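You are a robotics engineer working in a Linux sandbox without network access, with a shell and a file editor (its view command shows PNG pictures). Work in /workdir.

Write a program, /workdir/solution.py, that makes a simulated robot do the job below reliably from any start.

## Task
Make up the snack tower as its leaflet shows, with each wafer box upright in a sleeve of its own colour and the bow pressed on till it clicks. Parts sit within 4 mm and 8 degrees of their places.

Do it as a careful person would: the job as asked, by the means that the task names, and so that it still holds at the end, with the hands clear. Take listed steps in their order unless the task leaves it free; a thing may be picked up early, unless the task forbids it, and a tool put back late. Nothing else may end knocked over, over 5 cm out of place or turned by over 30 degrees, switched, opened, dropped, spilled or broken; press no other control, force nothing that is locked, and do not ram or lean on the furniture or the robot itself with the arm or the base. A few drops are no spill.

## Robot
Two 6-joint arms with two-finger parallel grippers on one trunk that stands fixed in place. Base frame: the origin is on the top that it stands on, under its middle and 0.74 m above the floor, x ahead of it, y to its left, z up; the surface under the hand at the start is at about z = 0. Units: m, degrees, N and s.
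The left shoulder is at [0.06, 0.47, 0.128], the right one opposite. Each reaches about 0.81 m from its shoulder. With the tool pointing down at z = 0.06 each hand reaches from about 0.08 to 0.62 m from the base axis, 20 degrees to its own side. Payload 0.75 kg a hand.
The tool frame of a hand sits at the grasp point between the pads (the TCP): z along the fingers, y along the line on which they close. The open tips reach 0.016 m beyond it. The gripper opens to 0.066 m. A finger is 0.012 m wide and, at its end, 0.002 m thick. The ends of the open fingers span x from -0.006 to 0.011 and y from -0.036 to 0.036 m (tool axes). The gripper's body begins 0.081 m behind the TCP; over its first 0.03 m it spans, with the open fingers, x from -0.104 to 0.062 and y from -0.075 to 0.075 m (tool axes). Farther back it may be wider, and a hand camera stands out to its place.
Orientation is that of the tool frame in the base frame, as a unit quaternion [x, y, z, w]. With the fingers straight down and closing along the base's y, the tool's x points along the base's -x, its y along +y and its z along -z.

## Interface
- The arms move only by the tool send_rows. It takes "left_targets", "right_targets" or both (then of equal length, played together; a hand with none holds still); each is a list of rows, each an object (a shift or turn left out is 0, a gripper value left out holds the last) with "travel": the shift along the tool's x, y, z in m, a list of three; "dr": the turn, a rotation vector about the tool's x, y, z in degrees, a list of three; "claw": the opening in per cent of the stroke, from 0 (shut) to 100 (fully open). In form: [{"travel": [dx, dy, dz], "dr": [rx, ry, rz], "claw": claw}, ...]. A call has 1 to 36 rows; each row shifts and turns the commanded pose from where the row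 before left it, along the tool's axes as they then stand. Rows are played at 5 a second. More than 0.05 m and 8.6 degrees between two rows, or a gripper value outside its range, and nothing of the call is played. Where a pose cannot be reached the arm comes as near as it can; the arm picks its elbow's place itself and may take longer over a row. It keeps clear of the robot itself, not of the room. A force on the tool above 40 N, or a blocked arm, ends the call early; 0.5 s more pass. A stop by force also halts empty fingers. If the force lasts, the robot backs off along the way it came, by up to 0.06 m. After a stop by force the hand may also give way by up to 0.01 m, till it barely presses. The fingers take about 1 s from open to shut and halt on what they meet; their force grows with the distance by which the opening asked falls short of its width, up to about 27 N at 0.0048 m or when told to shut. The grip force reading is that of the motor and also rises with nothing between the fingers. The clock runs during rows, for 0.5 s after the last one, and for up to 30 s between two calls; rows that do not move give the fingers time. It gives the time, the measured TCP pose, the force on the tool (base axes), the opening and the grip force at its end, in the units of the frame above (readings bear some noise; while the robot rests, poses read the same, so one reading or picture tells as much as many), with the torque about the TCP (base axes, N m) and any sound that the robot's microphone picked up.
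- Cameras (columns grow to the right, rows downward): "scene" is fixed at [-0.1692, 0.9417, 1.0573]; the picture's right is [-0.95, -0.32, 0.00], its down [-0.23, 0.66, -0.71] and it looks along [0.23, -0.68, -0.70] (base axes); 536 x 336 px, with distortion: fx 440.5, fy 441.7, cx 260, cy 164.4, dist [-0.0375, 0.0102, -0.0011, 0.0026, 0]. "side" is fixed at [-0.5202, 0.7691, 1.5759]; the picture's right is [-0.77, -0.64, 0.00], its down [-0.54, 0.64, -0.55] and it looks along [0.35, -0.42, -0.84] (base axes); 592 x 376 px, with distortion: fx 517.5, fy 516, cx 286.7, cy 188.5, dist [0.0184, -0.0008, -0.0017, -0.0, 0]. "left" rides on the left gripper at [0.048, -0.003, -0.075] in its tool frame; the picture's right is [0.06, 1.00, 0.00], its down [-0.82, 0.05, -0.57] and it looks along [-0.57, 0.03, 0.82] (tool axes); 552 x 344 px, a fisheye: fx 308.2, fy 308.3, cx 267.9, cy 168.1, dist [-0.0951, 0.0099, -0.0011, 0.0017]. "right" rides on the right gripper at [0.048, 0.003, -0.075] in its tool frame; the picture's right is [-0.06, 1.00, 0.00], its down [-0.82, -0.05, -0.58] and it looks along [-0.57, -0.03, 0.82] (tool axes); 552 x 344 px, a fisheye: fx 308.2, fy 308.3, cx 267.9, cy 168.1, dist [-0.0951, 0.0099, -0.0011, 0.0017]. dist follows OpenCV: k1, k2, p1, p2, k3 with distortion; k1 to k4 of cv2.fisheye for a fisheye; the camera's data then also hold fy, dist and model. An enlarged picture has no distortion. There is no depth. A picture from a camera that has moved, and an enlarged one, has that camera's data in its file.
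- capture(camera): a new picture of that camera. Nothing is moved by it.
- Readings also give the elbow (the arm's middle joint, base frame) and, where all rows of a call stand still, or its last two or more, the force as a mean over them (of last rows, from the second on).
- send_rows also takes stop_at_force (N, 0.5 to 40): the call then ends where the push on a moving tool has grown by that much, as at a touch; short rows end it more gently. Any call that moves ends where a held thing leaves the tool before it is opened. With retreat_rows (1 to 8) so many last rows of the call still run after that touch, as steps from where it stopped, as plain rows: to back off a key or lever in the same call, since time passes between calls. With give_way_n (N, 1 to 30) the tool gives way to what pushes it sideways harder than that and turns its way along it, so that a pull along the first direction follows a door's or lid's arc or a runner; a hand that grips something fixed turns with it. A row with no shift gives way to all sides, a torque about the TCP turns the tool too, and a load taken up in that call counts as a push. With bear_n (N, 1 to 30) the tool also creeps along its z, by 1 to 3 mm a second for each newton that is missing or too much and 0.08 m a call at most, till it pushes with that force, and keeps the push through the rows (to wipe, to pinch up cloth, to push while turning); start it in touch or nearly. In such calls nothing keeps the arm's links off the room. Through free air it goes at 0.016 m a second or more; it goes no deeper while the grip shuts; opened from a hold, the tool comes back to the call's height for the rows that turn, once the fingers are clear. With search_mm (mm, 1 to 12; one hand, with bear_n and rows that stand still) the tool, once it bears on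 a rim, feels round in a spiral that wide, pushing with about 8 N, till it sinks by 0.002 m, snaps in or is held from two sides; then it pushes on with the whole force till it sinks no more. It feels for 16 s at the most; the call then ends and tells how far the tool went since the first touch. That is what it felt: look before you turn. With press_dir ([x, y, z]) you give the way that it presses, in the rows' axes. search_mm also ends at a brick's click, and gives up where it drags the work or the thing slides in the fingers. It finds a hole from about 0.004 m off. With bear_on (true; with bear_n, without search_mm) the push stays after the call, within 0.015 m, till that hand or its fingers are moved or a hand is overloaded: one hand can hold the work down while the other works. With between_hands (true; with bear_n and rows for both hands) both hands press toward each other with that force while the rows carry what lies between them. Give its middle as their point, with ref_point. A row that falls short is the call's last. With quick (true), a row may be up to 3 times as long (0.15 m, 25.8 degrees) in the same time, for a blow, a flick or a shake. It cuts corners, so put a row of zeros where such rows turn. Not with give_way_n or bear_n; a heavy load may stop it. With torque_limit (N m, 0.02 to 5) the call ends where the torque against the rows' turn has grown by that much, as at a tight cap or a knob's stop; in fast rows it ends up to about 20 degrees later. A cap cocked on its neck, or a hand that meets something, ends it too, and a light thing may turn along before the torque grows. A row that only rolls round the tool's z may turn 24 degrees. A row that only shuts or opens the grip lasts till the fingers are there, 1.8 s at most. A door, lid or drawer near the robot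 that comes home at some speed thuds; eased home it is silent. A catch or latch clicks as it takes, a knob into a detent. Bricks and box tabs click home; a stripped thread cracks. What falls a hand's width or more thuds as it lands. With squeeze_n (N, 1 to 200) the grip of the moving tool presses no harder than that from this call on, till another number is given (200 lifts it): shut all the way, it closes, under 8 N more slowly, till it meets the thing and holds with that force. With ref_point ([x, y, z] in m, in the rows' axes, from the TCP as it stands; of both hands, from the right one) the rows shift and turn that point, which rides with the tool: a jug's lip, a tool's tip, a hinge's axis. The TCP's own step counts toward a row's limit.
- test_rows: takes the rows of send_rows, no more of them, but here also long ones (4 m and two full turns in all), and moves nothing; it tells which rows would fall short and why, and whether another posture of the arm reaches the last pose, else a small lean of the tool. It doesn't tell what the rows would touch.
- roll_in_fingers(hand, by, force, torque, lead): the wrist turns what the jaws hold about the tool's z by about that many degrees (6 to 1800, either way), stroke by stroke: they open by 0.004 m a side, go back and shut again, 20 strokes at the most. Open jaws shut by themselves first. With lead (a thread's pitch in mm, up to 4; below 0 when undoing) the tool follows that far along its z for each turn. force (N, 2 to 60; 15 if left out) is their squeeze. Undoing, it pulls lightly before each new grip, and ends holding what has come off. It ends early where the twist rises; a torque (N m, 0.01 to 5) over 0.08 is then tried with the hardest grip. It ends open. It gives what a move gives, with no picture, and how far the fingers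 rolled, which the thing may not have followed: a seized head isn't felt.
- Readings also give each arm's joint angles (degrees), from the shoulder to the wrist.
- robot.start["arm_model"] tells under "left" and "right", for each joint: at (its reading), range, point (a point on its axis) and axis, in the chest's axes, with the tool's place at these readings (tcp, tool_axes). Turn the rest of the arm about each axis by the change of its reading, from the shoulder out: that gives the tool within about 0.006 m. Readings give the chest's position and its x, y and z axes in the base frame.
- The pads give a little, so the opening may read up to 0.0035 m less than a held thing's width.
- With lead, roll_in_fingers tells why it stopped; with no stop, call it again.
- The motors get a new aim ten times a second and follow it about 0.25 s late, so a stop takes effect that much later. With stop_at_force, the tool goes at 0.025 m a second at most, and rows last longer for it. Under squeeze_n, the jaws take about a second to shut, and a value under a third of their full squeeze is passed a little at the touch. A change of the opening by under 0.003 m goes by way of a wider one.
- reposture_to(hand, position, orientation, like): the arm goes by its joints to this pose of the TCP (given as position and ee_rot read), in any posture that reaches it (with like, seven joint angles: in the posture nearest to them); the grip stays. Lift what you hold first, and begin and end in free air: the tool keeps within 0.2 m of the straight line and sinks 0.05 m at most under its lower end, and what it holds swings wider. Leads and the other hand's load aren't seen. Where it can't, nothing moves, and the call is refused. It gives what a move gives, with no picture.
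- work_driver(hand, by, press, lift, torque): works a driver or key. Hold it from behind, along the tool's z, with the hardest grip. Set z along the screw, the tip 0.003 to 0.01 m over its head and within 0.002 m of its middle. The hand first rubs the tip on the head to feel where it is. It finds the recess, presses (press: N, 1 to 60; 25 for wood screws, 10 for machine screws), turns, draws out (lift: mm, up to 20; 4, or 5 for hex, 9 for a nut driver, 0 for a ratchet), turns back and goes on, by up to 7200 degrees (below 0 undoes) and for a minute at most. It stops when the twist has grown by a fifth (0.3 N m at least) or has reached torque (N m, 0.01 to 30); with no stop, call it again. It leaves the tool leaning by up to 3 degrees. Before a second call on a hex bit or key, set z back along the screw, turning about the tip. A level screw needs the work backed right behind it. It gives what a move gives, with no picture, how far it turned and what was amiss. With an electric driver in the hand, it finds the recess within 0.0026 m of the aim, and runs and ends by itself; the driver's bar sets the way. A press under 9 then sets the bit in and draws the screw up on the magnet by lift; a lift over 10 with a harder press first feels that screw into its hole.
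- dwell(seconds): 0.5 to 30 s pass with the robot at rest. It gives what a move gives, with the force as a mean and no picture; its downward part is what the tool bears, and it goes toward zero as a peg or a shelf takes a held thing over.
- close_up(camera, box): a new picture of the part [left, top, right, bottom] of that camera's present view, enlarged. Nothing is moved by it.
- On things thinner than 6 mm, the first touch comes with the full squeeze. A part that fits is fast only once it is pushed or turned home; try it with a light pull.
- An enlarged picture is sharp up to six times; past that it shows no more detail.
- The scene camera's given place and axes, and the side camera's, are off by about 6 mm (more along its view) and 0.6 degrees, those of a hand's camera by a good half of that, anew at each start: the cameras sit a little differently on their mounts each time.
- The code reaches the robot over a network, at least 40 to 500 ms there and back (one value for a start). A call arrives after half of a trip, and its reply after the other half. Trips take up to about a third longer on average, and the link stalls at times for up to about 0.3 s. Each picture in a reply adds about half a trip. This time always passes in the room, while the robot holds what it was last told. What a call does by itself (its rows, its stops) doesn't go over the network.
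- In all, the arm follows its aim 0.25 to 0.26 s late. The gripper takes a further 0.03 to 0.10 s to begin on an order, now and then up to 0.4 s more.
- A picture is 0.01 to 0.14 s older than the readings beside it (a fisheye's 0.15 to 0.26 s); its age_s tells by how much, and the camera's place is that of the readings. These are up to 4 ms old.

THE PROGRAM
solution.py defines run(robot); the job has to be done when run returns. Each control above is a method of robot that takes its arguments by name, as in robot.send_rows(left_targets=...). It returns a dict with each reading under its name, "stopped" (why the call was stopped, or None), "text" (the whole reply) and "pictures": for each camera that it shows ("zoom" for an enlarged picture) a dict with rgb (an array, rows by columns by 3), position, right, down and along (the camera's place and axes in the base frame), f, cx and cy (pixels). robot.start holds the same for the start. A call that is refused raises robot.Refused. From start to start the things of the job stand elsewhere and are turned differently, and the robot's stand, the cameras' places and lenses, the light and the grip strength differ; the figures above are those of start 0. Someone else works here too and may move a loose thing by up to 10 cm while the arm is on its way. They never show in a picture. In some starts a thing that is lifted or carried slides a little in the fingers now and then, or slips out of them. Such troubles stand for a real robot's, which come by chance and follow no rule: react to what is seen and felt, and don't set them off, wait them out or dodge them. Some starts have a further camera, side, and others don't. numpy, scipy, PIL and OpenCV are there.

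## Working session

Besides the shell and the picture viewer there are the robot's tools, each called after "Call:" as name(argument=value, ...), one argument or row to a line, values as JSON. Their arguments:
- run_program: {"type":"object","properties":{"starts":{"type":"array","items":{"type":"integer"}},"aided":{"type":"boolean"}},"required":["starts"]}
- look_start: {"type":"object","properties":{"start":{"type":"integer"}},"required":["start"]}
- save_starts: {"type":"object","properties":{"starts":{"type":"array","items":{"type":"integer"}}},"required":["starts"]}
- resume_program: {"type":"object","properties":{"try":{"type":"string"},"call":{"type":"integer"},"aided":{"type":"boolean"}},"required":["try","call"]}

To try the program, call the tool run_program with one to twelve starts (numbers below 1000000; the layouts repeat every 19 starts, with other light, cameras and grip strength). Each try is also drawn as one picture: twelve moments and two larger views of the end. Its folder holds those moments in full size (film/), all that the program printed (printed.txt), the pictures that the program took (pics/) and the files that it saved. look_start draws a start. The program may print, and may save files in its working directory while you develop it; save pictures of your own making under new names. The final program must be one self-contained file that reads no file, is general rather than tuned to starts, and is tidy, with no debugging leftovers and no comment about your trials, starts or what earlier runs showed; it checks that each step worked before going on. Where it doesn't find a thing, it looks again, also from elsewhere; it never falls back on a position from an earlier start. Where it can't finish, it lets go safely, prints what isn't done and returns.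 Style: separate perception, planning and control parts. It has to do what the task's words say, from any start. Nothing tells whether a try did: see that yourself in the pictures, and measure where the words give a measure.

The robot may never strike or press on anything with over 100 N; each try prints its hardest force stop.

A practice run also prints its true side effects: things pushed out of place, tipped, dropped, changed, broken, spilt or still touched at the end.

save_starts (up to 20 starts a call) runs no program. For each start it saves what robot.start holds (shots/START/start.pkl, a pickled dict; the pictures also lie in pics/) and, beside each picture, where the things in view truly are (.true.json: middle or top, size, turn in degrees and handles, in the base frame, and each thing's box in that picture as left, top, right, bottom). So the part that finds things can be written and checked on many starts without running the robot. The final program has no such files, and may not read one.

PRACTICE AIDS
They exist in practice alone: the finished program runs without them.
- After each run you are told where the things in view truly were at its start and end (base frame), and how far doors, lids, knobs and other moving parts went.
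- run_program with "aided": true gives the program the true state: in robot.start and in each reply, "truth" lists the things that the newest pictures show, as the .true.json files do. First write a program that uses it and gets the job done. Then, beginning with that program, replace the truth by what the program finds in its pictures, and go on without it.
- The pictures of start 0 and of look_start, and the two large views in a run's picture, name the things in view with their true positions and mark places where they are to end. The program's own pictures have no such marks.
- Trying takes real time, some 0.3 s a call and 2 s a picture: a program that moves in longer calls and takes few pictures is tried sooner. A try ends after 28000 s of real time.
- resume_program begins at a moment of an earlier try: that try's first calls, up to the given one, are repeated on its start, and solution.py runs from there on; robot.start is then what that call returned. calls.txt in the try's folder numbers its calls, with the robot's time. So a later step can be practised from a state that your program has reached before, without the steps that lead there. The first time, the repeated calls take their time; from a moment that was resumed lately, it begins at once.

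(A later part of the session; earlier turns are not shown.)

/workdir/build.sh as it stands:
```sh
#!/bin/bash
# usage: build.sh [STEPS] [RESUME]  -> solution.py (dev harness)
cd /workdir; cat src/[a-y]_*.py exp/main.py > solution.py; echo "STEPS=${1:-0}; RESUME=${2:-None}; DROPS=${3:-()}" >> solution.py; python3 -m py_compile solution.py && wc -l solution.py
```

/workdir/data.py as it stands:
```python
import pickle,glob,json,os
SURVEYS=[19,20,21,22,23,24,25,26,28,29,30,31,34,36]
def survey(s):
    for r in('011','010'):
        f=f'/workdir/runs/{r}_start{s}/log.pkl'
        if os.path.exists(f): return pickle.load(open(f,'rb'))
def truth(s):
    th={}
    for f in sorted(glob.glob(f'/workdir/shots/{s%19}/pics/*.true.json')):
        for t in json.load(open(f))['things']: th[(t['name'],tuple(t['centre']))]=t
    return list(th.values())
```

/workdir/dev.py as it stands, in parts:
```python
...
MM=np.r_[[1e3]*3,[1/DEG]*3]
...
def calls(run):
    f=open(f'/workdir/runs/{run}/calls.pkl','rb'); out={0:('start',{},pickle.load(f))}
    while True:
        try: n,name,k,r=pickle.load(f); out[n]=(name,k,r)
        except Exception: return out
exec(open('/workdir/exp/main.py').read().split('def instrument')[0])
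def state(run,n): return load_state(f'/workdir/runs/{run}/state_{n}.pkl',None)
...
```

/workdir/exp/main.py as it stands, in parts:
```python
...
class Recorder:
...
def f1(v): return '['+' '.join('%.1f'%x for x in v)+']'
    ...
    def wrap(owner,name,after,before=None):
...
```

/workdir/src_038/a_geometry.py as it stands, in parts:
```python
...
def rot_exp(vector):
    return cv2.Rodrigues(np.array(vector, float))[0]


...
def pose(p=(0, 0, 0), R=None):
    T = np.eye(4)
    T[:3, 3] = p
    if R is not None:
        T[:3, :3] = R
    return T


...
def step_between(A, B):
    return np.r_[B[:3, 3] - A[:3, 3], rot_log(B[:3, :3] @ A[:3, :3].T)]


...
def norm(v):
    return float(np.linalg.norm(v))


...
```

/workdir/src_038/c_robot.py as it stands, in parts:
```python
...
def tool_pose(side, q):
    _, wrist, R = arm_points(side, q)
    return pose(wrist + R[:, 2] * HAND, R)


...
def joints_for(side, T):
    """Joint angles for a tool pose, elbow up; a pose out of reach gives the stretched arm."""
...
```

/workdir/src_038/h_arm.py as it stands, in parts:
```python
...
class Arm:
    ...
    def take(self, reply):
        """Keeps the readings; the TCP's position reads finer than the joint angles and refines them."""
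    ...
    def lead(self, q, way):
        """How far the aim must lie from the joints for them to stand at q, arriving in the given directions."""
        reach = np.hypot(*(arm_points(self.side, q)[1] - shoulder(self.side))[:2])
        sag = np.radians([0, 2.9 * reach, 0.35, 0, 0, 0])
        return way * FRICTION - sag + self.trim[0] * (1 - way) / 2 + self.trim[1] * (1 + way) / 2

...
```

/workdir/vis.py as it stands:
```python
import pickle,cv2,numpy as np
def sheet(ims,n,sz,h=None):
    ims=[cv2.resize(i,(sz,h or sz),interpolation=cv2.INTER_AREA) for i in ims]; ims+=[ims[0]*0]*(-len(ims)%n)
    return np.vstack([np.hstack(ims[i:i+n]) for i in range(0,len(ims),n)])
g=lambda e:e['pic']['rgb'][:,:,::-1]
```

View /workdir/v/m.png

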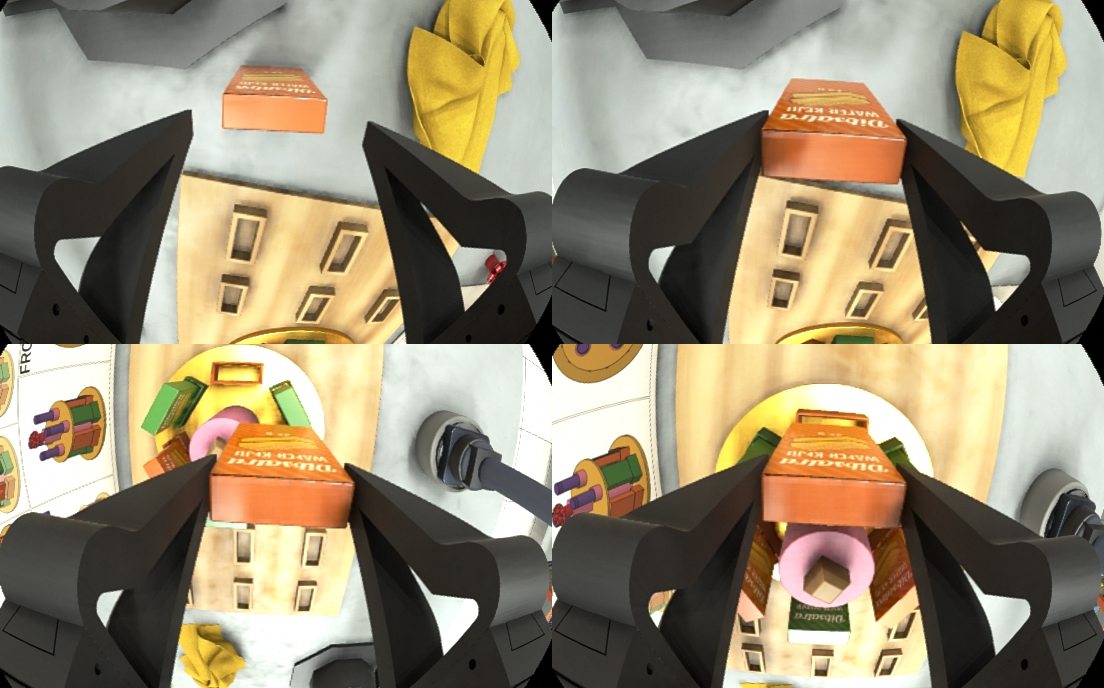

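Call:
resume_program(
  try="039_start500017",
  call=563,
)

```text
start 500017: the program ran to its end; ended at 737 s after 5 calls; force stops 0; side effects: st bar0 is still touched; picture: runs/040_start500017/film.png
truly, at the start (base frame, m): tower base middle [0.272, 0.006, 0.073], turned -121.0 degrees; wafer box middle [0.141, 0.369, 0.048], turned 9.0 degrees; wafer box middle [0.027, 0.179, 0.048], turned 25.0 degrees; wafer box middle [0.217, 0.175, 0.057], turned -14.0 degrees; wafer box middle [-0.055, 0.126, 0.048], turned -97.0 degrees; wafer box middle [0.206, 0.335, 0.048], turned 103.0 degrees; wafer box middle [0.373, 0.368, 0.01], turned 163.0 degrees; upper tier middle [0.337, -0.224, 0.046], turned 93.0 degrees; sweet tube middle [0.239, -0.425, 0.038], turned -63.0 degrees; sweet tube middle [0.17, -0.373, 0.038], turned -64.0 degrees; sweet tube middle [0.116, -0.259, 0.047], turned -70.0 degrees; sweet tube middle [0.032, -0.306, 0.038], turned 13.0 degrees; ribbon bow middle [0.512, 0.224, 0.024], turned 90.0 degrees; red dishcloth middle [0.348, -0.514, 0.019]; yellow duster middle [0.315, 0.435, 0.013]; tower leaflet middle [0.529, -0.035, 0.133], turned -90.0 degrees
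truly, at the end (base frame, m): tower base middle [0.272, 0.006, 0.073], turned -121.0 degrees; wafer box middle [0.271, -0.054, 0.143], turned 180.0 degrees; wafer box middle [0.273, 0.07, 0.065], turned 180.0 degrees; wafer box middle [0.217, 0.037, 0.065], turned 59.0 degrees; wafer box middle [0.217, -0.025, 0.065], turned -60.0 degrees; wafer box middle [0.328, 0.037, 0.065], turned 120.0 degrees; wafer box middle [0.328, -0.028, 0.065], turned 60.0 degrees; upper tier middle [0.337, -0.224, 0.046], turned 93.0 degrees; sweet tube middle [0.239, -0.425, 0.038], turned -63.0 degrees; sweet tube middle [0.17, -0.373, 0.038], turned -64.0 degrees; sweet tube middle [0.116, -0.259, 0.047], turned -70.0 degrees; sweet tube middle [0.032, -0.306, 0.038], turned 13.0 degrees; ribbon bow middle [0.512, 0.224, 0.024], turned 90.0 degrees; tower kit board middle [0.259, -0.035, 0.011], turned -90.0 degrees; tower leaflet middle [0.529, -0.035, 0.133], turned -90.0 degrees; red dishcloth middle [0.348, -0.514, 0.019]
time_s: 736.0
left_position: [0.276, -0.0575, 0.1597]
left_ee_rot: [-0.702, 0.709, -0.061, -0.042]
left_ft_force: [7.7, -15.4, 3.5]
left_torque: [0.19, 0.03, 0.0]
left_gripper_width: 0.043
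left_grasp_force: 9.7
left_joint angles: [67.1, 41.9, 0.0, 39.3, 1.9, 90.5, 156.5]
left_elbow: [0.1551, 0.2445, 0.3112]
right_position: [0.2538, -0.4544, 0.2991]
right_ee_rot: [-0.009, 1.0, -0.011, 0.014]
right_ft_force: [1.5, 0.2, 0.7]
right_torque: [0.01, 0.03, 0.01]
right_gripper_width: 0.0658
right_grasp_force: 0.0
right_joint angles: [6.1, -30.2, 0.0, 104.4, -1.5, 104.3, 4.6]
right_elbow: [-0.0378, -0.4811, 0.4208]
left joints allow a turn about the tool's z of: [330.0, -10.0]
chest position: [-0.0, -0.0001, 0.128]
chest axes: [[1.0, 0.0, 0.0], [0.0, 1.0, 0.0], [0.0, 0.0, 1.0]]
{'travel': [0, 0, 0]} every row is in reach
{'travel': [0, 0, -0.03]} every row is in reach
{'dr': [0, 0, 8]} every row is in reach
{'dr': [0, 0, -8]} every row is in reach
time_s: 737.4
left_position: [0.2732, -0.0518, 0.1871]
left_ee_rot: [-0.7, 0.71, -0.059, -0.041]
left_ft_force: [-0.5, 1.1, -4.5]
left_torque: [-0.12, -0.11, -0.01]
left_gripper_width: 0.043
left_grasp_force: 9.7
left_joint angles: [67.1, 41.9, 0.0, 34.0, 2.0, 96.0, 156.6]
left_elbow: [0.1551, 0.2445, 0.3112]
right_position: [0.2537, -0.4544, 0.2991]
right_ee_rot: [-0.009, 1.0, -0.011, 0.014]
right_ft_force: [2.0, 0.7, 0.9]
right_torque: [0.0, 0.01, 0.03]
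right_gripper_width: 0.0658
right_grasp_force: 0.2
right_joint angles: [6.1, -30.2, 0.0, 104.4, -1.5, 104.3, 4.6]
right_elbow: [-0.0378, -0.4811, 0.4208]
left joints allow a turn about the tool's z of: [330.0, -10.0]
chest position: [-0.0, -0.0001, 0.128]
chest axes: [[1.0, 0.0, 0.0], [0.0, 1.0, 0.0], [0.0, 0.0, 1.0]]
```

```bash
cd /workdir; cat > solution.py <<'E'
def run(robot):
    print(robot.start['text'][:900])
    print(robot.dwell(seconds=0.5)['text'][:900])
    for row in ({"travel":[0,0,0]},{"travel":[0,0,-0.03]},{"dr":[0,0,8]},{"dr":[0,0,-8]},{"dr":[0,0,-16]},{"dr":[0,0,-24]}):
        print(row, robot.test_rows(left_targets=[row])['text'][:300])
    robot.capture(camera='left')
E
python3 - <<'E'
import pickle
s=pickle.load(open('/workdir/shots/0/start.pkl','rb'))
for j in s['arm_model']['left'].items(): print(j)
E
```

```text
('at', [19.17, -6.75, 0.0, 93.61, -0.06, 93.69, 19.06])
('range', [[-175.0, 175.0], [-104.0, 70.0], [0.0, 0.0], [2.0, 178.0], [-175.0, 175.0], [-105.0, 126.0], [-175.0, 175.0]])
('point', [[0.06, 0.47, -0.048], [0.06, 0.47, 0.0], [0.06, 0.47, 0.0], [0.0826, 0.4622, 0.305], [0.2712, 0.3966, 0.3159], [0.3655, 0.3638, 0.3214], [0.3646, 0.3642, 0.2167]])
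('axis', [[0.0, 0.0, -1.0], [0.3284, 0.9445, 0.0], [0.0, 0.0, 0.0], [0.3284, 0.9445, 0.0], [-0.9431, 0.3279, -0.0548], [0.3284, 0.9445, 0.001], [0.0086, -0.0041, 1.0]])
('slides', [False, False, False, False, False, False, False])
('tcp', [0.3638, 0.3646, 0.1217])
('tool_axes', [[-1.0, 0.0011, 0.0078], [0.0012, 1.0, 0.0041], [-0.0078, 0.0041, -1.0]])
```

Call:
resume_program(
  try="039_start500017",
  call=567,
)

```text
start 500017: the program ran to its end; ended at 742 s after 8 calls; force stops 0; side effects: st bar0 is still touched; picture: runs/041_start500017/film.png
truly, at the start (base frame, m): tower base middle [0.272, 0.006, 0.073], turned -121.0 degrees; wafer box middle [0.141, 0.369, 0.048], turned 9.0 degrees; wafer box middle [0.027, 0.179, 0.048], turned 25.0 degrees; wafer box middle [0.217, 0.175, 0.057], turned -14.0 degrees; wafer box middle [-0.055, 0.126, 0.048], turned -97.0 degrees; wafer box middle [0.206, 0.335, 0.048], turned 103.0 degrees; wafer box middle [0.373, 0.368, 0.01], turned 163.0 degrees; upper tier middle [0.337, -0.224, 0.046], turned 93.0 degrees; sweet tube middle [0.239, -0.425, 0.038], turned -63.0 degrees; sweet tube middle [0.17, -0.373, 0.038], turned -64.0 degrees; sweet tube middle [0.116, -0.259, 0.047], turned -70.0 degrees; sweet tube middle [0.032, -0.306, 0.038], turned 13.0 degrees; ribbon bow middle [0.512, 0.224, 0.024], turned 90.0 degrees; red dishcloth middle [0.348, -0.514, 0.019]; yellow duster middle [0.315, 0.435, 0.013]; tower leaflet middle [0.529, -0.035, 0.133], turned -90.0 degrees
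truly, at the end (base frame, m): tower base middle [0.272, 0.006, 0.073], turned -121.0 degrees; wafer box middle [0.276, -0.06, 0.162], turned 180.0 degrees; wafer box middle [0.273, 0.07, 0.065], turned 180.0 degrees; wafer box middle [0.217, 0.037, 0.065], turned 59.0 degrees; wafer box middle [0.217, -0.025, 0.065], turned -60.0 degrees; wafer box middle [0.328, 0.037, 0.065], turned 120.0 degrees; wafer box middle [0.328, -0.028, 0.065], turned 60.0 degrees; upper tier middle [0.337, -0.224, 0.046], turned 93.0 degrees; sweet tube middle [0.239, -0.425, 0.038], turned -63.0 degrees; sweet tube middle [0.17, -0.373, 0.038], turned -64.0 degrees; sweet tube middle [0.116, -0.259, 0.047], turned -70.0 degrees; sweet tube middle [0.032, -0.306, 0.038], turned 13.0 degrees; ribbon bow middle [0.512, 0.224, 0.024], turned 90.0 degrees; tower kit board middle [0.259, -0.035, 0.011], turned -90.0 degrees; tower leaflet middle [0.529, -0.035, 0.133], turned -90.0 degrees; red dishcloth middle [0.348, -0.514, 0.019]
left hand would fall short: row 1 (row 1: the arm is stretched; short by 0.011 m and 0.0 degrees; another posture of the arm reaches the last pose)
time_s: 740.8
left_position: [0.2773, -0.0568, 0.2064]
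left_ee_rot: [-0.701, 0.708, -0.064, -0.044]
left_ft_force: [-1.1, 2.9, -0.2]
left_mean force: [-1.12, 2.67, -0.32]
left_torque: [-0.12, -0.08, 0.0]
left_gripper_width: 0.043
left_grasp_force: 9.9
left_joint angles: [66.9, 50.8, 0.0, 13.1, 2.1, 107.3, 157.0]
left_elbow: [0.1661, 0.2215, 0.2722]
right_position: [0.2537, -0.4544, 0.2992]
right_ee_rot: [-0.009, 1.0, -0.011, 0.014]
right_ft_force: [0.4, 0.0, 0.1]
right_mean force: [1.02, 0.34, 0.37]
right_torque: [0.0, 0.01, 0.03]
right_gripper_width: 0.0658
right_grasp_force: 0.2
right_joint angles: [6.1, -30.2, 0.0, 104.4, -1.5, 104.3, 4.6]
right_elbow: [-0.0378, -0.4811, 0.4208]
chest position: [-0.0, -0.0001, 0.128]
chest axes: [[1.0, 0.0, 0.0], [0.0, 1.0, 0.0], [0.0, 0.0, 1.0]]
{'travel': [0, 0, 0]} every row is in reach
{'travel': [0, 0, -0.03]} left hand would fall short: row 1 (row 1: the arm is stretched; short by 0.027 m and 0.0 degrees; no clear posture reaches the last pose from here; it does with the tool turned by [-21.0, -21.0, 3.0] degrees about the base axes)
{'dr': [0, 0, 8]} every row is in reach
{'dr': [0, 0, -8]} every row is in reach
{'dr': [0, 0, -16]} every row is in reach
{'dr': [0, 0, -24]} left hand would fall short: row 1 (row 1: joint 6 at its end (1 is at the shoulder); short by 0.001 m and 6.0 degrees; another posture of the arm reaches the last pose)
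```

```bash
cd /workdir; cp solution_038.py solution.py
```

```text
(no output)
```

```bash
cd /workdir; export OMP_NUM_THREADS=1 OPENBLAS_NUM_THREADS=1
grep -h "STOP short" runs/0[23]*/log.txt | cut -c1-200 | sort | uniq | head -8; grep -h REFUSED runs/03*/log.txt | cut -c1-220 | head -5; grep -c "held up\." runs/03*/log.txt | grep -v ":0"
cat > t_drift.py <<'E'
exec(open('/workdir/dev.py').read())
out=[]
for d in sorted(glob.glob('/workdir/runs/03[567]*/calls.pkl')):
    run=d.split('/')[-2]; C=calls(run); cmd={}; acc={}
    class R: start=C[0][2]
    arms={s:Arm(R,s,set()) for s in SIDES}
    for n in sorted(C):
        name,k,r=C[n]
        if name=='reposture_to':
            cmd[k['hand']]=pose(k['position'],Rotation.from_quat(k['orientation']).as_matrix()); acc[k['hand']]=[]; start={**globals().get('start',{}),k['hand']:cmd[k['hand']]}
        if name=='send_rows':
            for s in SIDES:
                if s+'_targets' in k and s in cmd:
                    rows=k[s+'_targets']; q0=joints_for(s,cmd[s]); prev=cmd[s]
                    for row in rows:
                        T=pose(row.get('travel',[0,0,0]),rot_exp(np.radians(row.get('dr',[0,0,0])))); 
                        if norm(T-np.eye(4))>1e-9: prev=cmd[s]; acc[s].append(T)
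                        cmd[s]=cmd[s]@T
                    if r['stopped'] or 'out of reach' in r['text']: del cmd[s]; continue
                    if len(rows)>6:
                        a=arms[s]; a.take(r); q=joints_for(s,cmd[s]); way=np.sign(q-joints_for(s,prev)); est=tool_pose(s,a.read+a.lead(a.read,way))
                        out.append((run,n,s,start[s],list(acc[s]),cmd[s],est,len(rows)))
pickle.dump(out,open('drift.pkl','wb'))
E=np.array([step_between(o[5],o[6])*MM for o in out]); N=np.array([len(o[4]) for o in out]); e=np.linalg.norm(E[:,:3],axis=1)
for a,b in((0,15),(15,30),(30,50),(50,80),(80,150),(150,999)):
    m=(N>=a)&(N<b); print(a,b,m.sum(),np.percentile(e[m],[50,90,99,100]),np.percentile(np.linalg.norm(E[m,3:],axis=1),[50,90,100]))
for i in np.argsort(-e*(N<80))[:15]: print(out[i][:3],N[i],out[i][-1],E[i])
E
python3 t_drift.py
```

```text
#1034 t1371 c100 STOP short ft hand out of reach, approached as far as the arm can: row 1 (row 1: the arm would meet the robot's body; short by 0.003 m and 0.0 degrees)
#1035 t1371 c100 STOP short ft hand out of reach, approached as far as the arm can: row 1 (row 1: the arm would meet the robot's body; short by 0.004 m and 0.0 degrees)
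#1037 t1373 c100 STOP short ft hand out of reach, approached as far as the arm can: row 1 (row 1: the arm would meet the robot's body; short by 0.004 m and 0.0 degrees)
#1038 t1374 c100 STOP short ft hand out of reach, approached as far as the arm can: row 1 (row 1: the arm would meet the robot's body; short by 0.003 m and 0.0 degrees)
#303 t443 c32 STOP short ft hand out of reach, approached as far as the arm can: row 1 (row 1: the arm would meet the robot's body; short by 0.004 m and 0.0 degrees)
#304 t444 c32 STOP short ft hand out of reach, approached as far as the arm can: row 1 (row 1: the arm would meet the robot's body; short by 0.004 m and 0.0 degrees)
#305 t445 c32 STOP short ft hand out of reach, approached as far as the arm can: row 1 (row 1: the arm would meet the robot's body; short by 0.004 m and 0.0 degrees)
#306 t446 c32 STOP short ft hand out of reach, approached as far as the arm can: row 1 (row 1: the arm would meet the robot's body; short by 0.004 m and 0.0 degrees)
#360 t756 c199 REFUSED reposture_to it found no way there; nothing moved
#181 t383 c98 REFUSED reposture_to it found no way there; nothing moved
#228 t505 c127 REFUSED reposture_to it found no way there; nothing moved
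#349 t761 c185 REFUSED reposture_to it found no way there; nothing moved
#456 t938 c220 REFUSED reposture_to it found no way there; nothing moved
runs/031_start143/log.txt:1
runs/031_start146/log.txt:4
0 15 117 [2.17 3.84 5.77 6.39] [0.41 0.65 1.15]
15 30 274 [ 2.52  4.1   7.54 14.73] [0.42 0.69 1.41]
30 50 413 [ 2.56  4.3  11.88 14.38] [0.42 0.73 1.67]
50 80 456 [ 2.51  4.73 12.67 13.62] [0.4  0.68 1.36]
80 150 501 [ 2.32  4.02  7.4  11.5 ] [0.37 0.68 1.53]
150 999 501 [2.31 3.76 5.8  7.23] [0.41 0.65 1.33]
('036_start184', 584, 'left') 24 15 [-3.    3.24 14.06 -1.2  -0.61 -0.41]
('035_start163', 266, 'left') 49 8 [  0.91  -1.12 -14.31   1.62   0.22  -0.32]
('035_start160', 741, 'right') 46 8 [ -0.63   0.85 -13.94  -1.45   0.23   0.4 ]
('035_start166', 137, 'left') 52 8 [  2.89   0.15 -13.31   1.28   0.42  -0.21]
('035_start146', 141, 'left') 46 8 [ -0.01  -0.8  -13.33   1.18   0.68  -0.08]
('036_start184', 279, 'left') 60 8 [  0.77  -1.02 -13.27   1.2    0.1   -0.18]
('035_start165', 139, 'left') 44 8 [ -0.26  -1.74 -13.06   0.95   0.96   0.04]
('035_start162', 368, 'left') 65 8 [  0.74  -1.17 -13.01   0.93   0.57  -0.32]
('035_start159', 221, 'left') 57 8 [ -0.19  -1.43 -12.99   1.11   0.62   0.31]
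('036_start165', 598, 'left') 21 15 [  2.08  -2.63 -12.57   1.28   0.2   -0.2 ]
('035_start163', 222, 'left') 66 8 [ -0.51  -0.77 -12.73   1.15   0.42  -0.39]
('035_start153', 257, 'left') 53 8 [  0.54  -1.09 -12.53   1.1    0.55   0.14]
('035_start163', 496, 'left') 69 8 [ -2.41  -1.2  -11.95   1.12   0.52  -0.19]
('035_start155', 160, 'left') 52 8 [  0.73  -1.37 -12.06   1.17   0.46  -0.01]
('035_start168', 704, 'right') 37 24 [-0.72 -0.76 12.09  0.47 -0.13  0.1 ]
```

```bash
cd /workdir; python3 - <<'E'
p='/workdir/exp/main.py'; s=open(p).read()
s=s.replace("""    tr=[]
""","""    tr=[]
    def fol(r,a,path,free=True):
        e=step_between(tool_pose(a.side,path[-1]),a.tool)*MM
        return free and norm(e[:3])>7 and 'off %s aim-read %s trim %s %s q %s'%(f1(e),f1((a.aim-a.read)/DEG),f1(a.trim[0]/DEG),f1(a.trim[1]/DEG),f1(a.read/DEG))
    wrap(Arm,'follow',fol)
""")
open(p,'w').write(s)
E
./build.sh 0
```

```text
2621 solution.py
```

Call:
run_program(
  starts=[500017,500036,500055],
)

```text
start 500017: the program ran to its end; ended at 1102 s after 823 calls; force stops 0; side effects: none; picture: runs/042_start500017/film.png
truly, at the start (base frame, m): tower base middle [0.272, 0.006, 0.073], turned -121.0 degrees; wafer box middle [0.141, 0.369, 0.048], turned 9.0 degrees; wafer box middle [0.027, 0.179, 0.048], turned 25.0 degrees; wafer box middle [0.217, 0.175, 0.057], turned -14.0 degrees; wafer box middle [-0.055, 0.126, 0.048], turned -97.0 degrees; wafer box middle [0.206, 0.335, 0.048], turned 103.0 degrees; wafer box middle [0.373, 0.368, 0.01], turned 163.0 degrees; upper tier middle [0.337, -0.224, 0.046], turned 93.0 degrees; sweet tube middle [0.239, -0.425, 0.038], turned -63.0 degrees; sweet tube middle [0.17, -0.373, 0.038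], turned -64.0 degrees; sweet tube middle [0.116, -0.259, 0.047], turned -70.0 degrees; sweet tube middle [0.032, -0.306, 0.038], turned 13.0 degrees; ribbon bow middle [0.512, 0.224, 0.024], turned 90.0 degrees; red dishcloth middle [0.348, -0.514, 0.019]; yellow duster middle [0.315, 0.435, 0.013]; tower leaflet middle [0.529, -0.035, 0.133], turned -90.0 degrees
truly, at the end (base frame, m): tower base middle [0.272, 0.005, 0.073], turned -120.0 degrees; wafer box middle [0.272, -0.06, 0.065], turned 180.0 degrees; wafer box middle [0.272, 0.07, 0.065], turned 179.0 degrees; wafer box middle [0.217, 0.037, 0.065], turned 59.0 degrees; wafer box middle [0.216, -0.027, 0.065], turned 120.0 degrees; wafer box middle [0.327, 0.037, 0.065], turned 120.0 degrees; wafer box middle [0.328, -0.028, 0.065], turned 60.0 degrees; upper tier middle [0.272, 0.005, 0.156], turned -121.0 degrees; sweet tube middle [0.226, -0.006, 0.162], turned 172.0 degrees; sweet tube middle [0.318, 0.016, 0.162], turned 49.0 degrees; sweet tube middle [0.283, -0.041, 0.162], turned 38.0 degrees; sweet tube middle [0.261, 0.05, 0.162], turned 131.0 degrees; ribbon bow middle [0.272, 0.005, 0.205], turned 44.0 degrees; yellow duster middle [0.316, 0.433, 0.013]; red dishcloth middle [0.348, -0.514, 0.019]

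start 500036: the program ran to its end; ended at 1421 s after 1070 calls; force stops 0; side effects: none; picture: runs/042_start500036/film.png
truly, at the start (base frame, m): tower base middle [0.272, 0.006, 0.073], turned -121.0 degrees; wafer box middle [0.141, 0.369, 0.048], turned 9.0 degrees; wafer box middle [0.027, 0.179, 0.048], turned 25.0 degrees; wafer box middle [0.217, 0.175, 0.057], turned -14.0 degrees; wafer box middle [-0.055, 0.126, 0.048], turned -97.0 degrees; wafer box middle [0.206, 0.335, 0.048], turned 103.0 degrees; wafer box middle [0.373, 0.368, 0.01], turned 163.0 degrees; upper tier middle [0.337, -0.224, 0.046], turned 93.0 degrees; sweet tube middle [0.239, -0.425, 0.038], turned -63.0 degrees; sweet tube middle [0.17, -0.373, 0.038], turned -64.0 degrees; sweet tube middle [0.116, -0.259, 0.047], turned -70.0 degrees; sweet tube middle [0.032, -0.306, 0.038], turned 13.0 degrees; ribbon bow middle [0.512, 0.224, 0.024], turned 90.0 degrees; red dishcloth middle [0.348, -0.514, 0.019]; tower kit board middle [0.259, -0.035, 0.011], turned -90.0 degrees; yellow duster middle [0.315, 0.435, 0.013]
truly, at the end (base frame, m): tower base middle [0.273, 0.006, 0.073], turned -120.0 degrees; wafer box middle [0.273, -0.059, 0.065], turned 180.0 degrees; wafer box middle [0.218, -0.026, 0.065], turned -60.0 degrees; wafer box middle [0.328, 0.037, 0.065], turned 119.0 degrees; wafer box middle [0.273, 0.07, 0.065], turned 179.0 degrees; wafer box middle [0.218, 0.037, 0.065], turned -121.0 degrees; wafer box middle [0.328, -0.028, 0.065], turned 60.0 degrees; upper tier middle [0.273, 0.005, 0.156], turned -122.0 degrees; sweet tube middle [0.227, -0.005, 0.162], turned 163.0 degrees; sweet tube middle [0.319, 0.016, 0.162], turned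 49.0 degrees; sweet tube middle [0.283, -0.041, 0.162], turned 161.0 degrees; sweet tube middle [0.262, 0.051, 0.162], turned -106.0 degrees; ribbon bow middle [0.273, 0.005, 0.205], turned 74.0 degrees; yellow duster middle [0.316, 0.433, 0.013]; red dishcloth middle [0.348, -0.514, 0.019]

start 500055: the program ran to its end; ended at 1033 s after 828 calls; force stops 0; side effects: none; picture: runs/042_start500055/film.png
truly, at the start (base frame, m): tower base middle [0.272, 0.006, 0.073], turned -121.0 degrees; wafer box middle [0.141, 0.369, 0.048], turned 9.0 degrees; wafer box middle [0.027, 0.179, 0.048], turned 25.0 degrees; wafer box middle [0.217, 0.175, 0.057], turned -14.0 degrees; wafer box middle [-0.055, 0.126, 0.048], turned -97.0 degrees; wafer box middle [0.206, 0.335, 0.048], turned 103.0 degrees; wafer box middle [0.373, 0.368, 0.01], turned 163.0 degrees; upper tier middle [0.337, -0.224, 0.046], turned 93.0 degrees; sweet tube middle [0.239, -0.425, 0.038], turned -63.0 degrees; sweet tube middle [0.17, -0.373, 0.038], turned -64.0 degrees; sweet tube middle [0.116, -0.259, 0.047], turned -70.0 degrees; sweet tube middle [0.032, -0.306, 0.038], turned 13.0 degrees; ribbon bow middle [0.512, 0.224, 0.024], turned 90.0 degrees; red dishcloth middle [0.348, -0.514, 0.019]; tower kit board middle [0.259, -0.035, 0.011], turned -90.0 degrees; tower leaflet middle [0.529, -0.035, 0.133], turned -90.0 degrees
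truly, at the end (base frame, m): tower base middle [0.272, 0.006, 0.073], turned -121.0 degrees; wafer box middle [0.273, -0.059, 0.065], turned 179.0 degrees; wafer box middle [0.217, -0.027, 0.065], turned -60.0 degrees; wafer box middle [0.329, 0.037, 0.065], turned -60.0 degrees; wafer box middle [0.273, 0.069, 0.065], turned 179.0 degrees; wafer box middle [0.217, 0.037, 0.065], turned -121.0 degrees; wafer box middle [0.328, -0.028, 0.065], turned -121.0 degrees; upper tier middle [0.273, 0.006, 0.156], turned -121.0 degrees; sweet tube middle [0.227, -0.005, 0.162], turned 168.0 degrees; sweet tube middle [0.319, 0.017, 0.162], turned 57.0 degrees; sweet tube middle [0.284, -0.04, 0.162], turned 21.0 degrees; sweet tube middle [0.262, 0.051, 0.162], turned 129.0 degrees; ribbon bow middle [0.273, 0.006, 0.205], turned 44.0 degrees; red dishcloth middle [0.348, -0.514, 0.019]; yellow duster middle [0.32, 0.431, 0.013]
```

```bash
cd /workdir; cp solution_038.py solution.py; for d in runs/042_*; do echo $d; grep -E "PRINT|STOP|REFUSED|END|Traceback|thud|can_follow" $d/log.txt | cut -c1-220; done; grep -h " follow " runs/042_*/log.txt | wc -l;  grep -h " follow " runs/042_*/log.txt | cut -c1-250 | head -30
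```

```text
runs/042_start500017
#356 t476 c30 can_follow left hand would fall short: row 3 (row 3: the arm would meet the robot's body; short by 0.016 m and 0.0 degrees; no clear posture reaches the last pose from here; it does with the tool turned by 
#356 t476 c30 bar PRINT barred w44
#362 t486 c30 can_follow left hand would fall short: row 3 (row 3: the arm would meet the robot's body; short by 0.008 m and 0.0 degrees; no clear posture reaches the last pose from here; it does with the tool turned by 
#362 t486 c30 bar PRINT barred w44
#367 t494 c31 can_follow left hand would fall short: row 3 (row 3: the arm would meet the robot's body; short by 0.009 m and 0.0 degrees; no clear posture reaches the last pose from here; it does with the tool turned by 
#367 t494 c31 bar PRINT barred w44
#373 t498 c31 can_follow left hand would fall short: row 3 (row 3: the arm would meet the robot's body; short by 0.015 m and 1.0 degrees; no clear posture reaches the last pose from here; it does with the tool turned by 
#373 t498 c31 bar PRINT barred w44
#378 t506 c32 can_follow left hand would fall short: row 3 (row 3: the arm would meet the robot's body; short by 0.016 m and 0.0 degrees; no clear posture reaches the last pose from here; it does with the tool turned by 
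#378 t506 c32 bar PRINT barred w44
#383 t509 c32 can_follow left hand would fall short: row 3 (row 3: the arm would meet the robot's body; short by 0.014 m and 0.0 degrees; no clear posture reaches the last pose from here; it does with the tool turned by 
#383 t509 c32 bar PRINT barred w44
#388 t512 c33 can_follow left hand would fall short: row 3 (row 3: the arm would meet the robot's body; short by 0.018 m and 1.0 degrees; no clear posture reaches the last pose from here; it does with the tool turned by 
#388 t512 c33 bar PRINT barred w44
#394 t522 c34 can_follow left hand would fall short: row 3 (row 3: the arm would meet the robot's body; short by 0.006 m and 0.0 degrees; no clear posture reaches the last pose from here)
#394 t522 c34 bar PRINT barred w16
#400 t529 c34 can_follow left hand would fall short: row 3 (row 3: the arm would meet the robot's body; short by 0.007 m and 0.0 degrees; no clear posture reaches the last pose from here; it does with the tool turned by 
#400 t529 c34 bar PRINT barred w44
#407 t544 c35 can_follow left hand would fall short: row 3 (row 3: the arm would meet the robot's body; short by 0.009 m and 0.0 degrees; no clear posture reaches the last pose from here; it does with the tool turned by 
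#407 t544 c35 bar PRINT barred w16
#413 t552 c36 can_follow left hand would fall short: row 3 (row 3: the arm would meet the robot's body; short by 0.006 m and 0.0 degrees; no clear posture reaches the last pose from here; it does with the tool turned by 
#413 t552 c36 bar PRINT barred w44
#419 t557 c37 can_follow left hand would fall short: row 2, 3 (row 2: the arm would meet the robot's body; short by 0.005 m and 0.0 degrees; no clear posture reaches the last pose from here; it does with the tool turned 
#419 t557 c37 bar PRINT barred w44
#425 t561 c38 can_follow left hand would fall short: row 3 (row 3: the arm would meet the robot's body; short by 0.008 m and 0.0 degrees; no clear posture reaches the last pose from here; it does with the tool turned by 
#425 t561 c38 bar PRINT barred w44
#431 t565 c39 can_follow left hand would fall short: row 2, 3 (row 2: the arm would meet the robot's body; short by 0.012 m and 0.0 degrees; no clear posture reaches the last pose from here; it does with the tool turned 
#431 t565 c39 bar PRINT barred w44
#823 t1102 c66 END 111111111111 rss 311
runs/042_start500036
#187 t261 c22 can_follow left hand would fall short: row 23, 24 (row 23: the arm would meet the robot's body; short by 0.009 m and 0.0 degrees; no clear posture reaches the last pose from here; it does with the tool turn
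#188 t261 c22 can_follow left hand would fall short: row 24, 25 (row 24: the arm would meet the robot's body; short by 0.011 m and 0.0 degrees; no clear posture reaches the last pose from here; it does with the tool turn
#189 t261 c22 can_follow left hand would fall short: row 23, 24 (row 23: the arm would meet the robot's body; short by 0.005 m and 0.0 degrees; no clear posture reaches the last pose from here; it does with the tool turn
#190 t261 c22 can_follow left hand would fall short: row 23, 24 (row 23: the arm would meet the robot's body; short by 0.005 m and 0.0 degrees; no clear posture reaches the last pose from here; it does with the tool turn
#190 t261 c22 bar PRINT barred w16
#228 t304 c24 can_follow left hand would fall short: row 26 (row 26: the arm would meet the robot's body; short by 0.009 m and 1.0 degrees; no clear posture reaches the last pose from here; it does with the tool turned b
#229 t304 c24 can_follow left hand would fall short: row 29 (row 29: the arm would meet the robot's body; short by 0.012 m and 2.0 degrees; no clear posture reaches the last pose from here; it does with the tool turned b
#230 t304 c24 can_follow left hand would fall short: row 28 (row 28: the arm would meet the robot's body; short by 0.008 m and 0.0 degrees; no clear posture reaches the last pose from here; it does with the tool turned b
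#231 t304 c24 can_follow left hand would fall short: row 32 (row 32: the arm would meet the robot's body; short by 0.021 m and 6.0 degrees; no clear posture reaches the last pose from here; it does with the tool turned b
#231 t304 c24 bar PRINT barred w16
#232 t304 c24 can_follow left hand would fall short: row 29, 30 (row 29: the arm would meet the robot's body; short by 0.01 m and 1.0 degrees; no clear posture reaches the last pose from here; it does with the tool turne
#233 t304 c25 can_follow left hand would fall short: row 33, 34 (row 33: the arm would meet the robot's body; short by 0.019 m and 5.0 degrees; no clear posture reaches the last pose from here; it does with the tool turn
#234 t304 c25 can_follow left hand would fall short: row 31, 32 (row 31: the arm would meet the robot's body; short by 0.023 m and 2.0 degrees; no clear posture reaches the last pose from here; it does with the tool turn
#235 t304 c25 can_follow left hand would fall short: row 32, 33 (row 32: the arm would meet the robot's body; short by 0.012 m and 2.0 degrees; no clear posture reaches the last pose from here; it does with the tool turn
#235 t304 c25 bar PRINT barred w16
#381 t482 c34 can_follow left hand would fall short: row 3 (row 3: the arm would meet the robot's body; short by 0.008 m and 0.0 degrees; no clear posture reaches the last pose from here; it does with the tool turned by 
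#381 t482 c34 bar PRINT barred w44
#461 t580 c38 can_follow left hand would fall short: row 3 (row 3: the arm would meet the robot's body; short by 0.008 m and 0.0 degrees; no clear posture reaches the last pose from here; it does with the tool turned by 
#461 t580 c38 bar PRINT barred w44
#465 t584 c39 PRINT Trying again: the orange box does not show where it was. 
#531 t669 c47 can_follow left hand would fall short: row 3 (row 3: the arm would meet the robot's body; short by 0.015 m and 0.0 degrees; no clear posture reaches the last pose from here; it does with the tool turned by 
#531 t669 c47 bar PRINT barred w44
#537 t676 c48 can_follow left hand would fall short: row 3 (row 3: the arm would meet the robot's body; short by 0.003 m and 0.0 degrees; no clear posture reaches the last pose from here; it does with the tool turned by 
#537 t676 c48 bar PRINT barred w16
#542 t684 c49 PRINT Trying again: the orange box does not show where it was. 
#608 t779 c58 can_follow left hand would fall short: row 3 (row 3: the arm would meet the robot's body; short by 0.016 m and 0.0 degrees; no clear posture reaches the last pose from here; it does with the tool turned by 
#608 t779 c58 bar PRINT barred w44
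#613 t784 c59 PRINT Trying again: the orange box does not show where it was. 
#1070 t1421 c97 END 111111111111 rss 311
runs/042_start500055
#185 t248 c21 can_follow left hand would fall short: row 20, 21 (row 20: the arm would meet the robot's body; short by 0.008 m and 0.0 degrees; no clear posture reaches the last pose from here; it does with the tool turn
#186 t248 c21 can_follow left hand would fall short: row 23, 24 (row 23: the arm would meet the robot's body; short by 0.015 m and 3.0 degrees; no clear posture reaches the last pose from here; it does with the tool turn
#187 t248 c21 can_follow left hand would fall short: row 18, 19 (row 18: the arm would meet the robot's body; short by 0.008 m and 2.0 degrees; no clear posture reaches the last pose from here; it does with the tool turn
#188 t248 c21 can_follow left hand would fall short: row 21, 22 (row 21: the arm would meet the robot's body; short by 0.008 m and 0.0 degrees; no clear posture reaches the last pose from here; it does with the tool turn
#188 t248 c21 bar PRINT barred w16
#227 t289 c23 can_follow left hand would fall short: row 29 (row 29: the arm would meet the robot's body; short by 0.008 m and 2.0 degrees; no clear posture reaches the last pose from here; it does with the tool turned b
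#228 t289 c23 can_follow left hand would fall short: row 28 (row 28: the arm would meet the robot's body; short by 0.008 m and 0.0 degrees; no clear posture reaches the last pose from here; it does with the tool turned b
#229 t289 c23 can_follow left hand would fall short: row 32 (row 32: the arm would meet the robot's body; short by 0.006 m and 0.0 degrees; no clear posture reaches the last pose from here; it does with the tool turned b
#230 t289 c23 can_follow left hand would fall short: row 27 (row 27: the arm would meet the robot's body; short by 0.008 m and 0.0 degrees; no clear posture reaches the last pose from here; it does with the tool turned b
#230 t289 c23 bar PRINT barred w16
#231 t289 c24 can_follow left hand would fall short: row 32 (row 32: the arm would meet the robot's body; short by 0.025 m and 5.0 degrees; no clear posture reaches the last pose from here; it does with the tool turned b
#232 t289 c25 can_follow left hand would fall short: row 34, 35 (row 34: the arm would meet the robot's body; short by 0.01 m and 2.0 degrees; no clear posture reaches the last pose from here; it does with the tool turne
#233 t289 c25 can_follow left hand would fall short: row 31, 32 (row 31: the arm would meet the robot's body; short by 0.027 m and 5.0 degrees; no clear posture reaches the last pose from here; it does with the tool turn
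#234 t289 c25 can_follow left hand would fall short: row 20, 21, 22 (row 20: the arm would meet the robot's body; short by 0.011 m and 2.0 degrees; no clear posture reaches the last pose from here; it does with the tool 
#234 t289 c25 bar PRINT barred w16
#366 t456 c33 can_follow left hand would fall short: row 3 (row 3: the arm would meet the robot's body; short by 0.009 m and 1.0 degrees; no clear posture reaches the last pose from here; it does with the tool turned by 
#366 t456 c33 bar PRINT barred w44
#372 t465 c33 can_follow left hand would fall short: row 3 (row 3: the arm would meet the robot's body; short by 0.009 m and 0.0 degrees; no clear posture reaches the last pose from here; it does with the tool turned by 
#372 t465 c33 bar PRINT barred w44
#378 t468 c34 can_follow left hand would fall short: row 3 (row 3: the arm would meet the robot's body; short by 0.014 m and 0.0 degrees; no clear posture reaches the last pose from here; it does with the tool turned by 
#378 t468 c34 bar PRINT barred w44
#384 t472 c34 can_follow left hand would fall short: row 3 (row 3: the arm would meet the robot's body; short by 0.016 m and 1.0 degrees; no clear posture reaches the last pose from here; it does with the tool turned by 
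#384 t472 c34 bar PRINT barred w44
#390 t480 c35 can_follow left hand would fall short: row 3 (row 3: the arm would meet the robot's body; short by 0.017 m and 0.0 degrees; no clear posture reaches the last pose from here; it does with the tool turned by 
#390 t480 c35 bar PRINT barred w44
#396 t484 c35 can_follow left hand would fall short: row 3 (row 3: the arm would meet the robot's body; short by 0.015 m and 1.0 degrees; no clear posture reaches the last pose from here; it does with the tool turned by 
#396 t484 c35 bar PRINT barred w44
#402 t488 c36 can_follow left hand would fall short: row 3 (row 3: the arm would meet the robot's body; short by 0.017 m and 1.0 degrees; no clear posture reaches the last pose from here; it does with the tool turned by 
#402 t488 c36 bar PRINT barred w44
#408 t495 c37 can_follow left hand would fall short: row 3 (row 3: the arm would meet the robot's body; short by 0.004 m and 0.0 degrees; no clear posture reaches the last pose from here)
#408 t495 c37 bar PRINT barred w16
#414 t503 c37 can_follow left hand would fall short: row 3 (row 3: the arm would meet the robot's body; short by 0.007 m and 0.0 degrees; no clear posture reaches the last pose from here; it does with the tool turned by 
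#414 t503 c37 bar PRINT barred w44
#421 t516 c38 can_follow left hand would fall short: row 3 (row 3: the arm would meet the robot's body; short by 0.005 m and 0.0 degrees; no clear posture reaches the last pose from here; it does with the tool turned by 
#421 t516 c38 bar PRINT barred w16
#427 t524 c39 can_follow left hand would fall short: row 2, 3 (row 2: the arm would meet the robot's body; short by 0.007 m and 0.0 degrees; no clear posture reaches the last pose from here; it does with the tool turned 
#427 t524 c39 bar PRINT barred w44
#432 t526 c40 can_follow left hand would fall short: row 3 (row 3: the arm would meet the robot's body; short by 0.01 m and 0.0 degrees; no clear posture reaches the last pose from here; it does with the tool turned by [
#432 t526 c40 bar PRINT barred w44
#438 t534 c40 can_follow left hand would fall short: row 3 (row 3: the arm would meet the robot's body; short by 0.012 m and 0.0 degrees; another posture of the arm reaches the last pose)
#438 t534 c40 bar PRINT barred w16
#828 t1033 c68 END 111111111111 rss 311
7
#2 t3 c1 follow off [-5.7 1.6 4.1 -0.5 -1.0 0.1] aim-read [-0.5 0.0 0.1 0.4 -0.0 -0.3] trim [-0.1 0.7 -0.0 0.0 -0.0 -0.1] [-0.3 0.1 -0.1 0.0 -0.1 -0.2] q [-5.3 -31.4 104.2 -0.4 106.2 -5.5]
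#120 t188 c19 follow off [-1.7 0.5 -7.4 0.5 0.3 0.1] aim-read [0.2 -2.6 -0.7 -0.0 0.3 0.4] trim [0.0 -0.1 -0.2 -0.0 0.3 -0.0] [0.0 0.1 -0.4 -0.1 0.2 -0.0] q [-58.5 33.2 59.4 1.8 89.4 -87.1]
#167 t243 c21 follow off [3.3 2.0 11.2 -0.6 -0.1 -0.2] aim-read [-0.5 -0.8 0.9 0.1 -1.1 -0.5] trim [-0.0 0.2 0.4 0.0 -0.3 -0.0] [-0.1 0.0 0.1 0.0 -0.2 -0.0] q [-73.0 35.2 50.2 1.9 95.1 78.3]
#532 t701 c44 follow off [0.1 1.8 -6.8 -0.8 0.2 0.3] aim-read [-0.2 -3.3 0.6 -0.2 -0.6 0.0] trim [-0.0 -0.4 0.4 0.0 -0.2 0.0] [-0.1 -0.1 0.1 -0.0 -0.1 -0.0] q [67.8 27.9 57.7 -3.5 84.4 6.6]
#574 t758 c46 follow off [0.1 -0.7 -8.1 0.5 0.7 -0.2] aim-read [-0.4 -1.1 -1.4 0.1 0.4 -0.2] trim [-0.1 -0.1 -0.2 0.1 -0.2 -0.1] [-0.0 -0.3 0.0 -0.1 0.0 -0.2] q [-59.1 19.4 66.9 -15.8 79.2 -131.6]
#696 t921 c55 follow off [2.6 2.1 6.7 0.5 -0.3 -0.0] aim-read [-0.1 -2.4 3.5 0.1 -2.3 -0.5] trim [0.0 -0.0 -0.0 0.0 0.1 0.0] [0.0 -0.1 -0.0 0.0 0.0 0.1] q [61.0 28.8 33.2 9.3 103.2 -42.2]
#590 t748 c52 follow off [2.1 -6.2 3.0 0.1 -0.5 -0.6] aim-read [0.0 -0.2 -0.3 0.2 -0.5 0.2] trim [-0.3 0.2 0.5 0.1 -0.2 0.2] [-0.0 -0.1 0.0 0.0 -0.1 -0.2] q [13.0 5.9 77.4 23.6 94.1 80.7]
```

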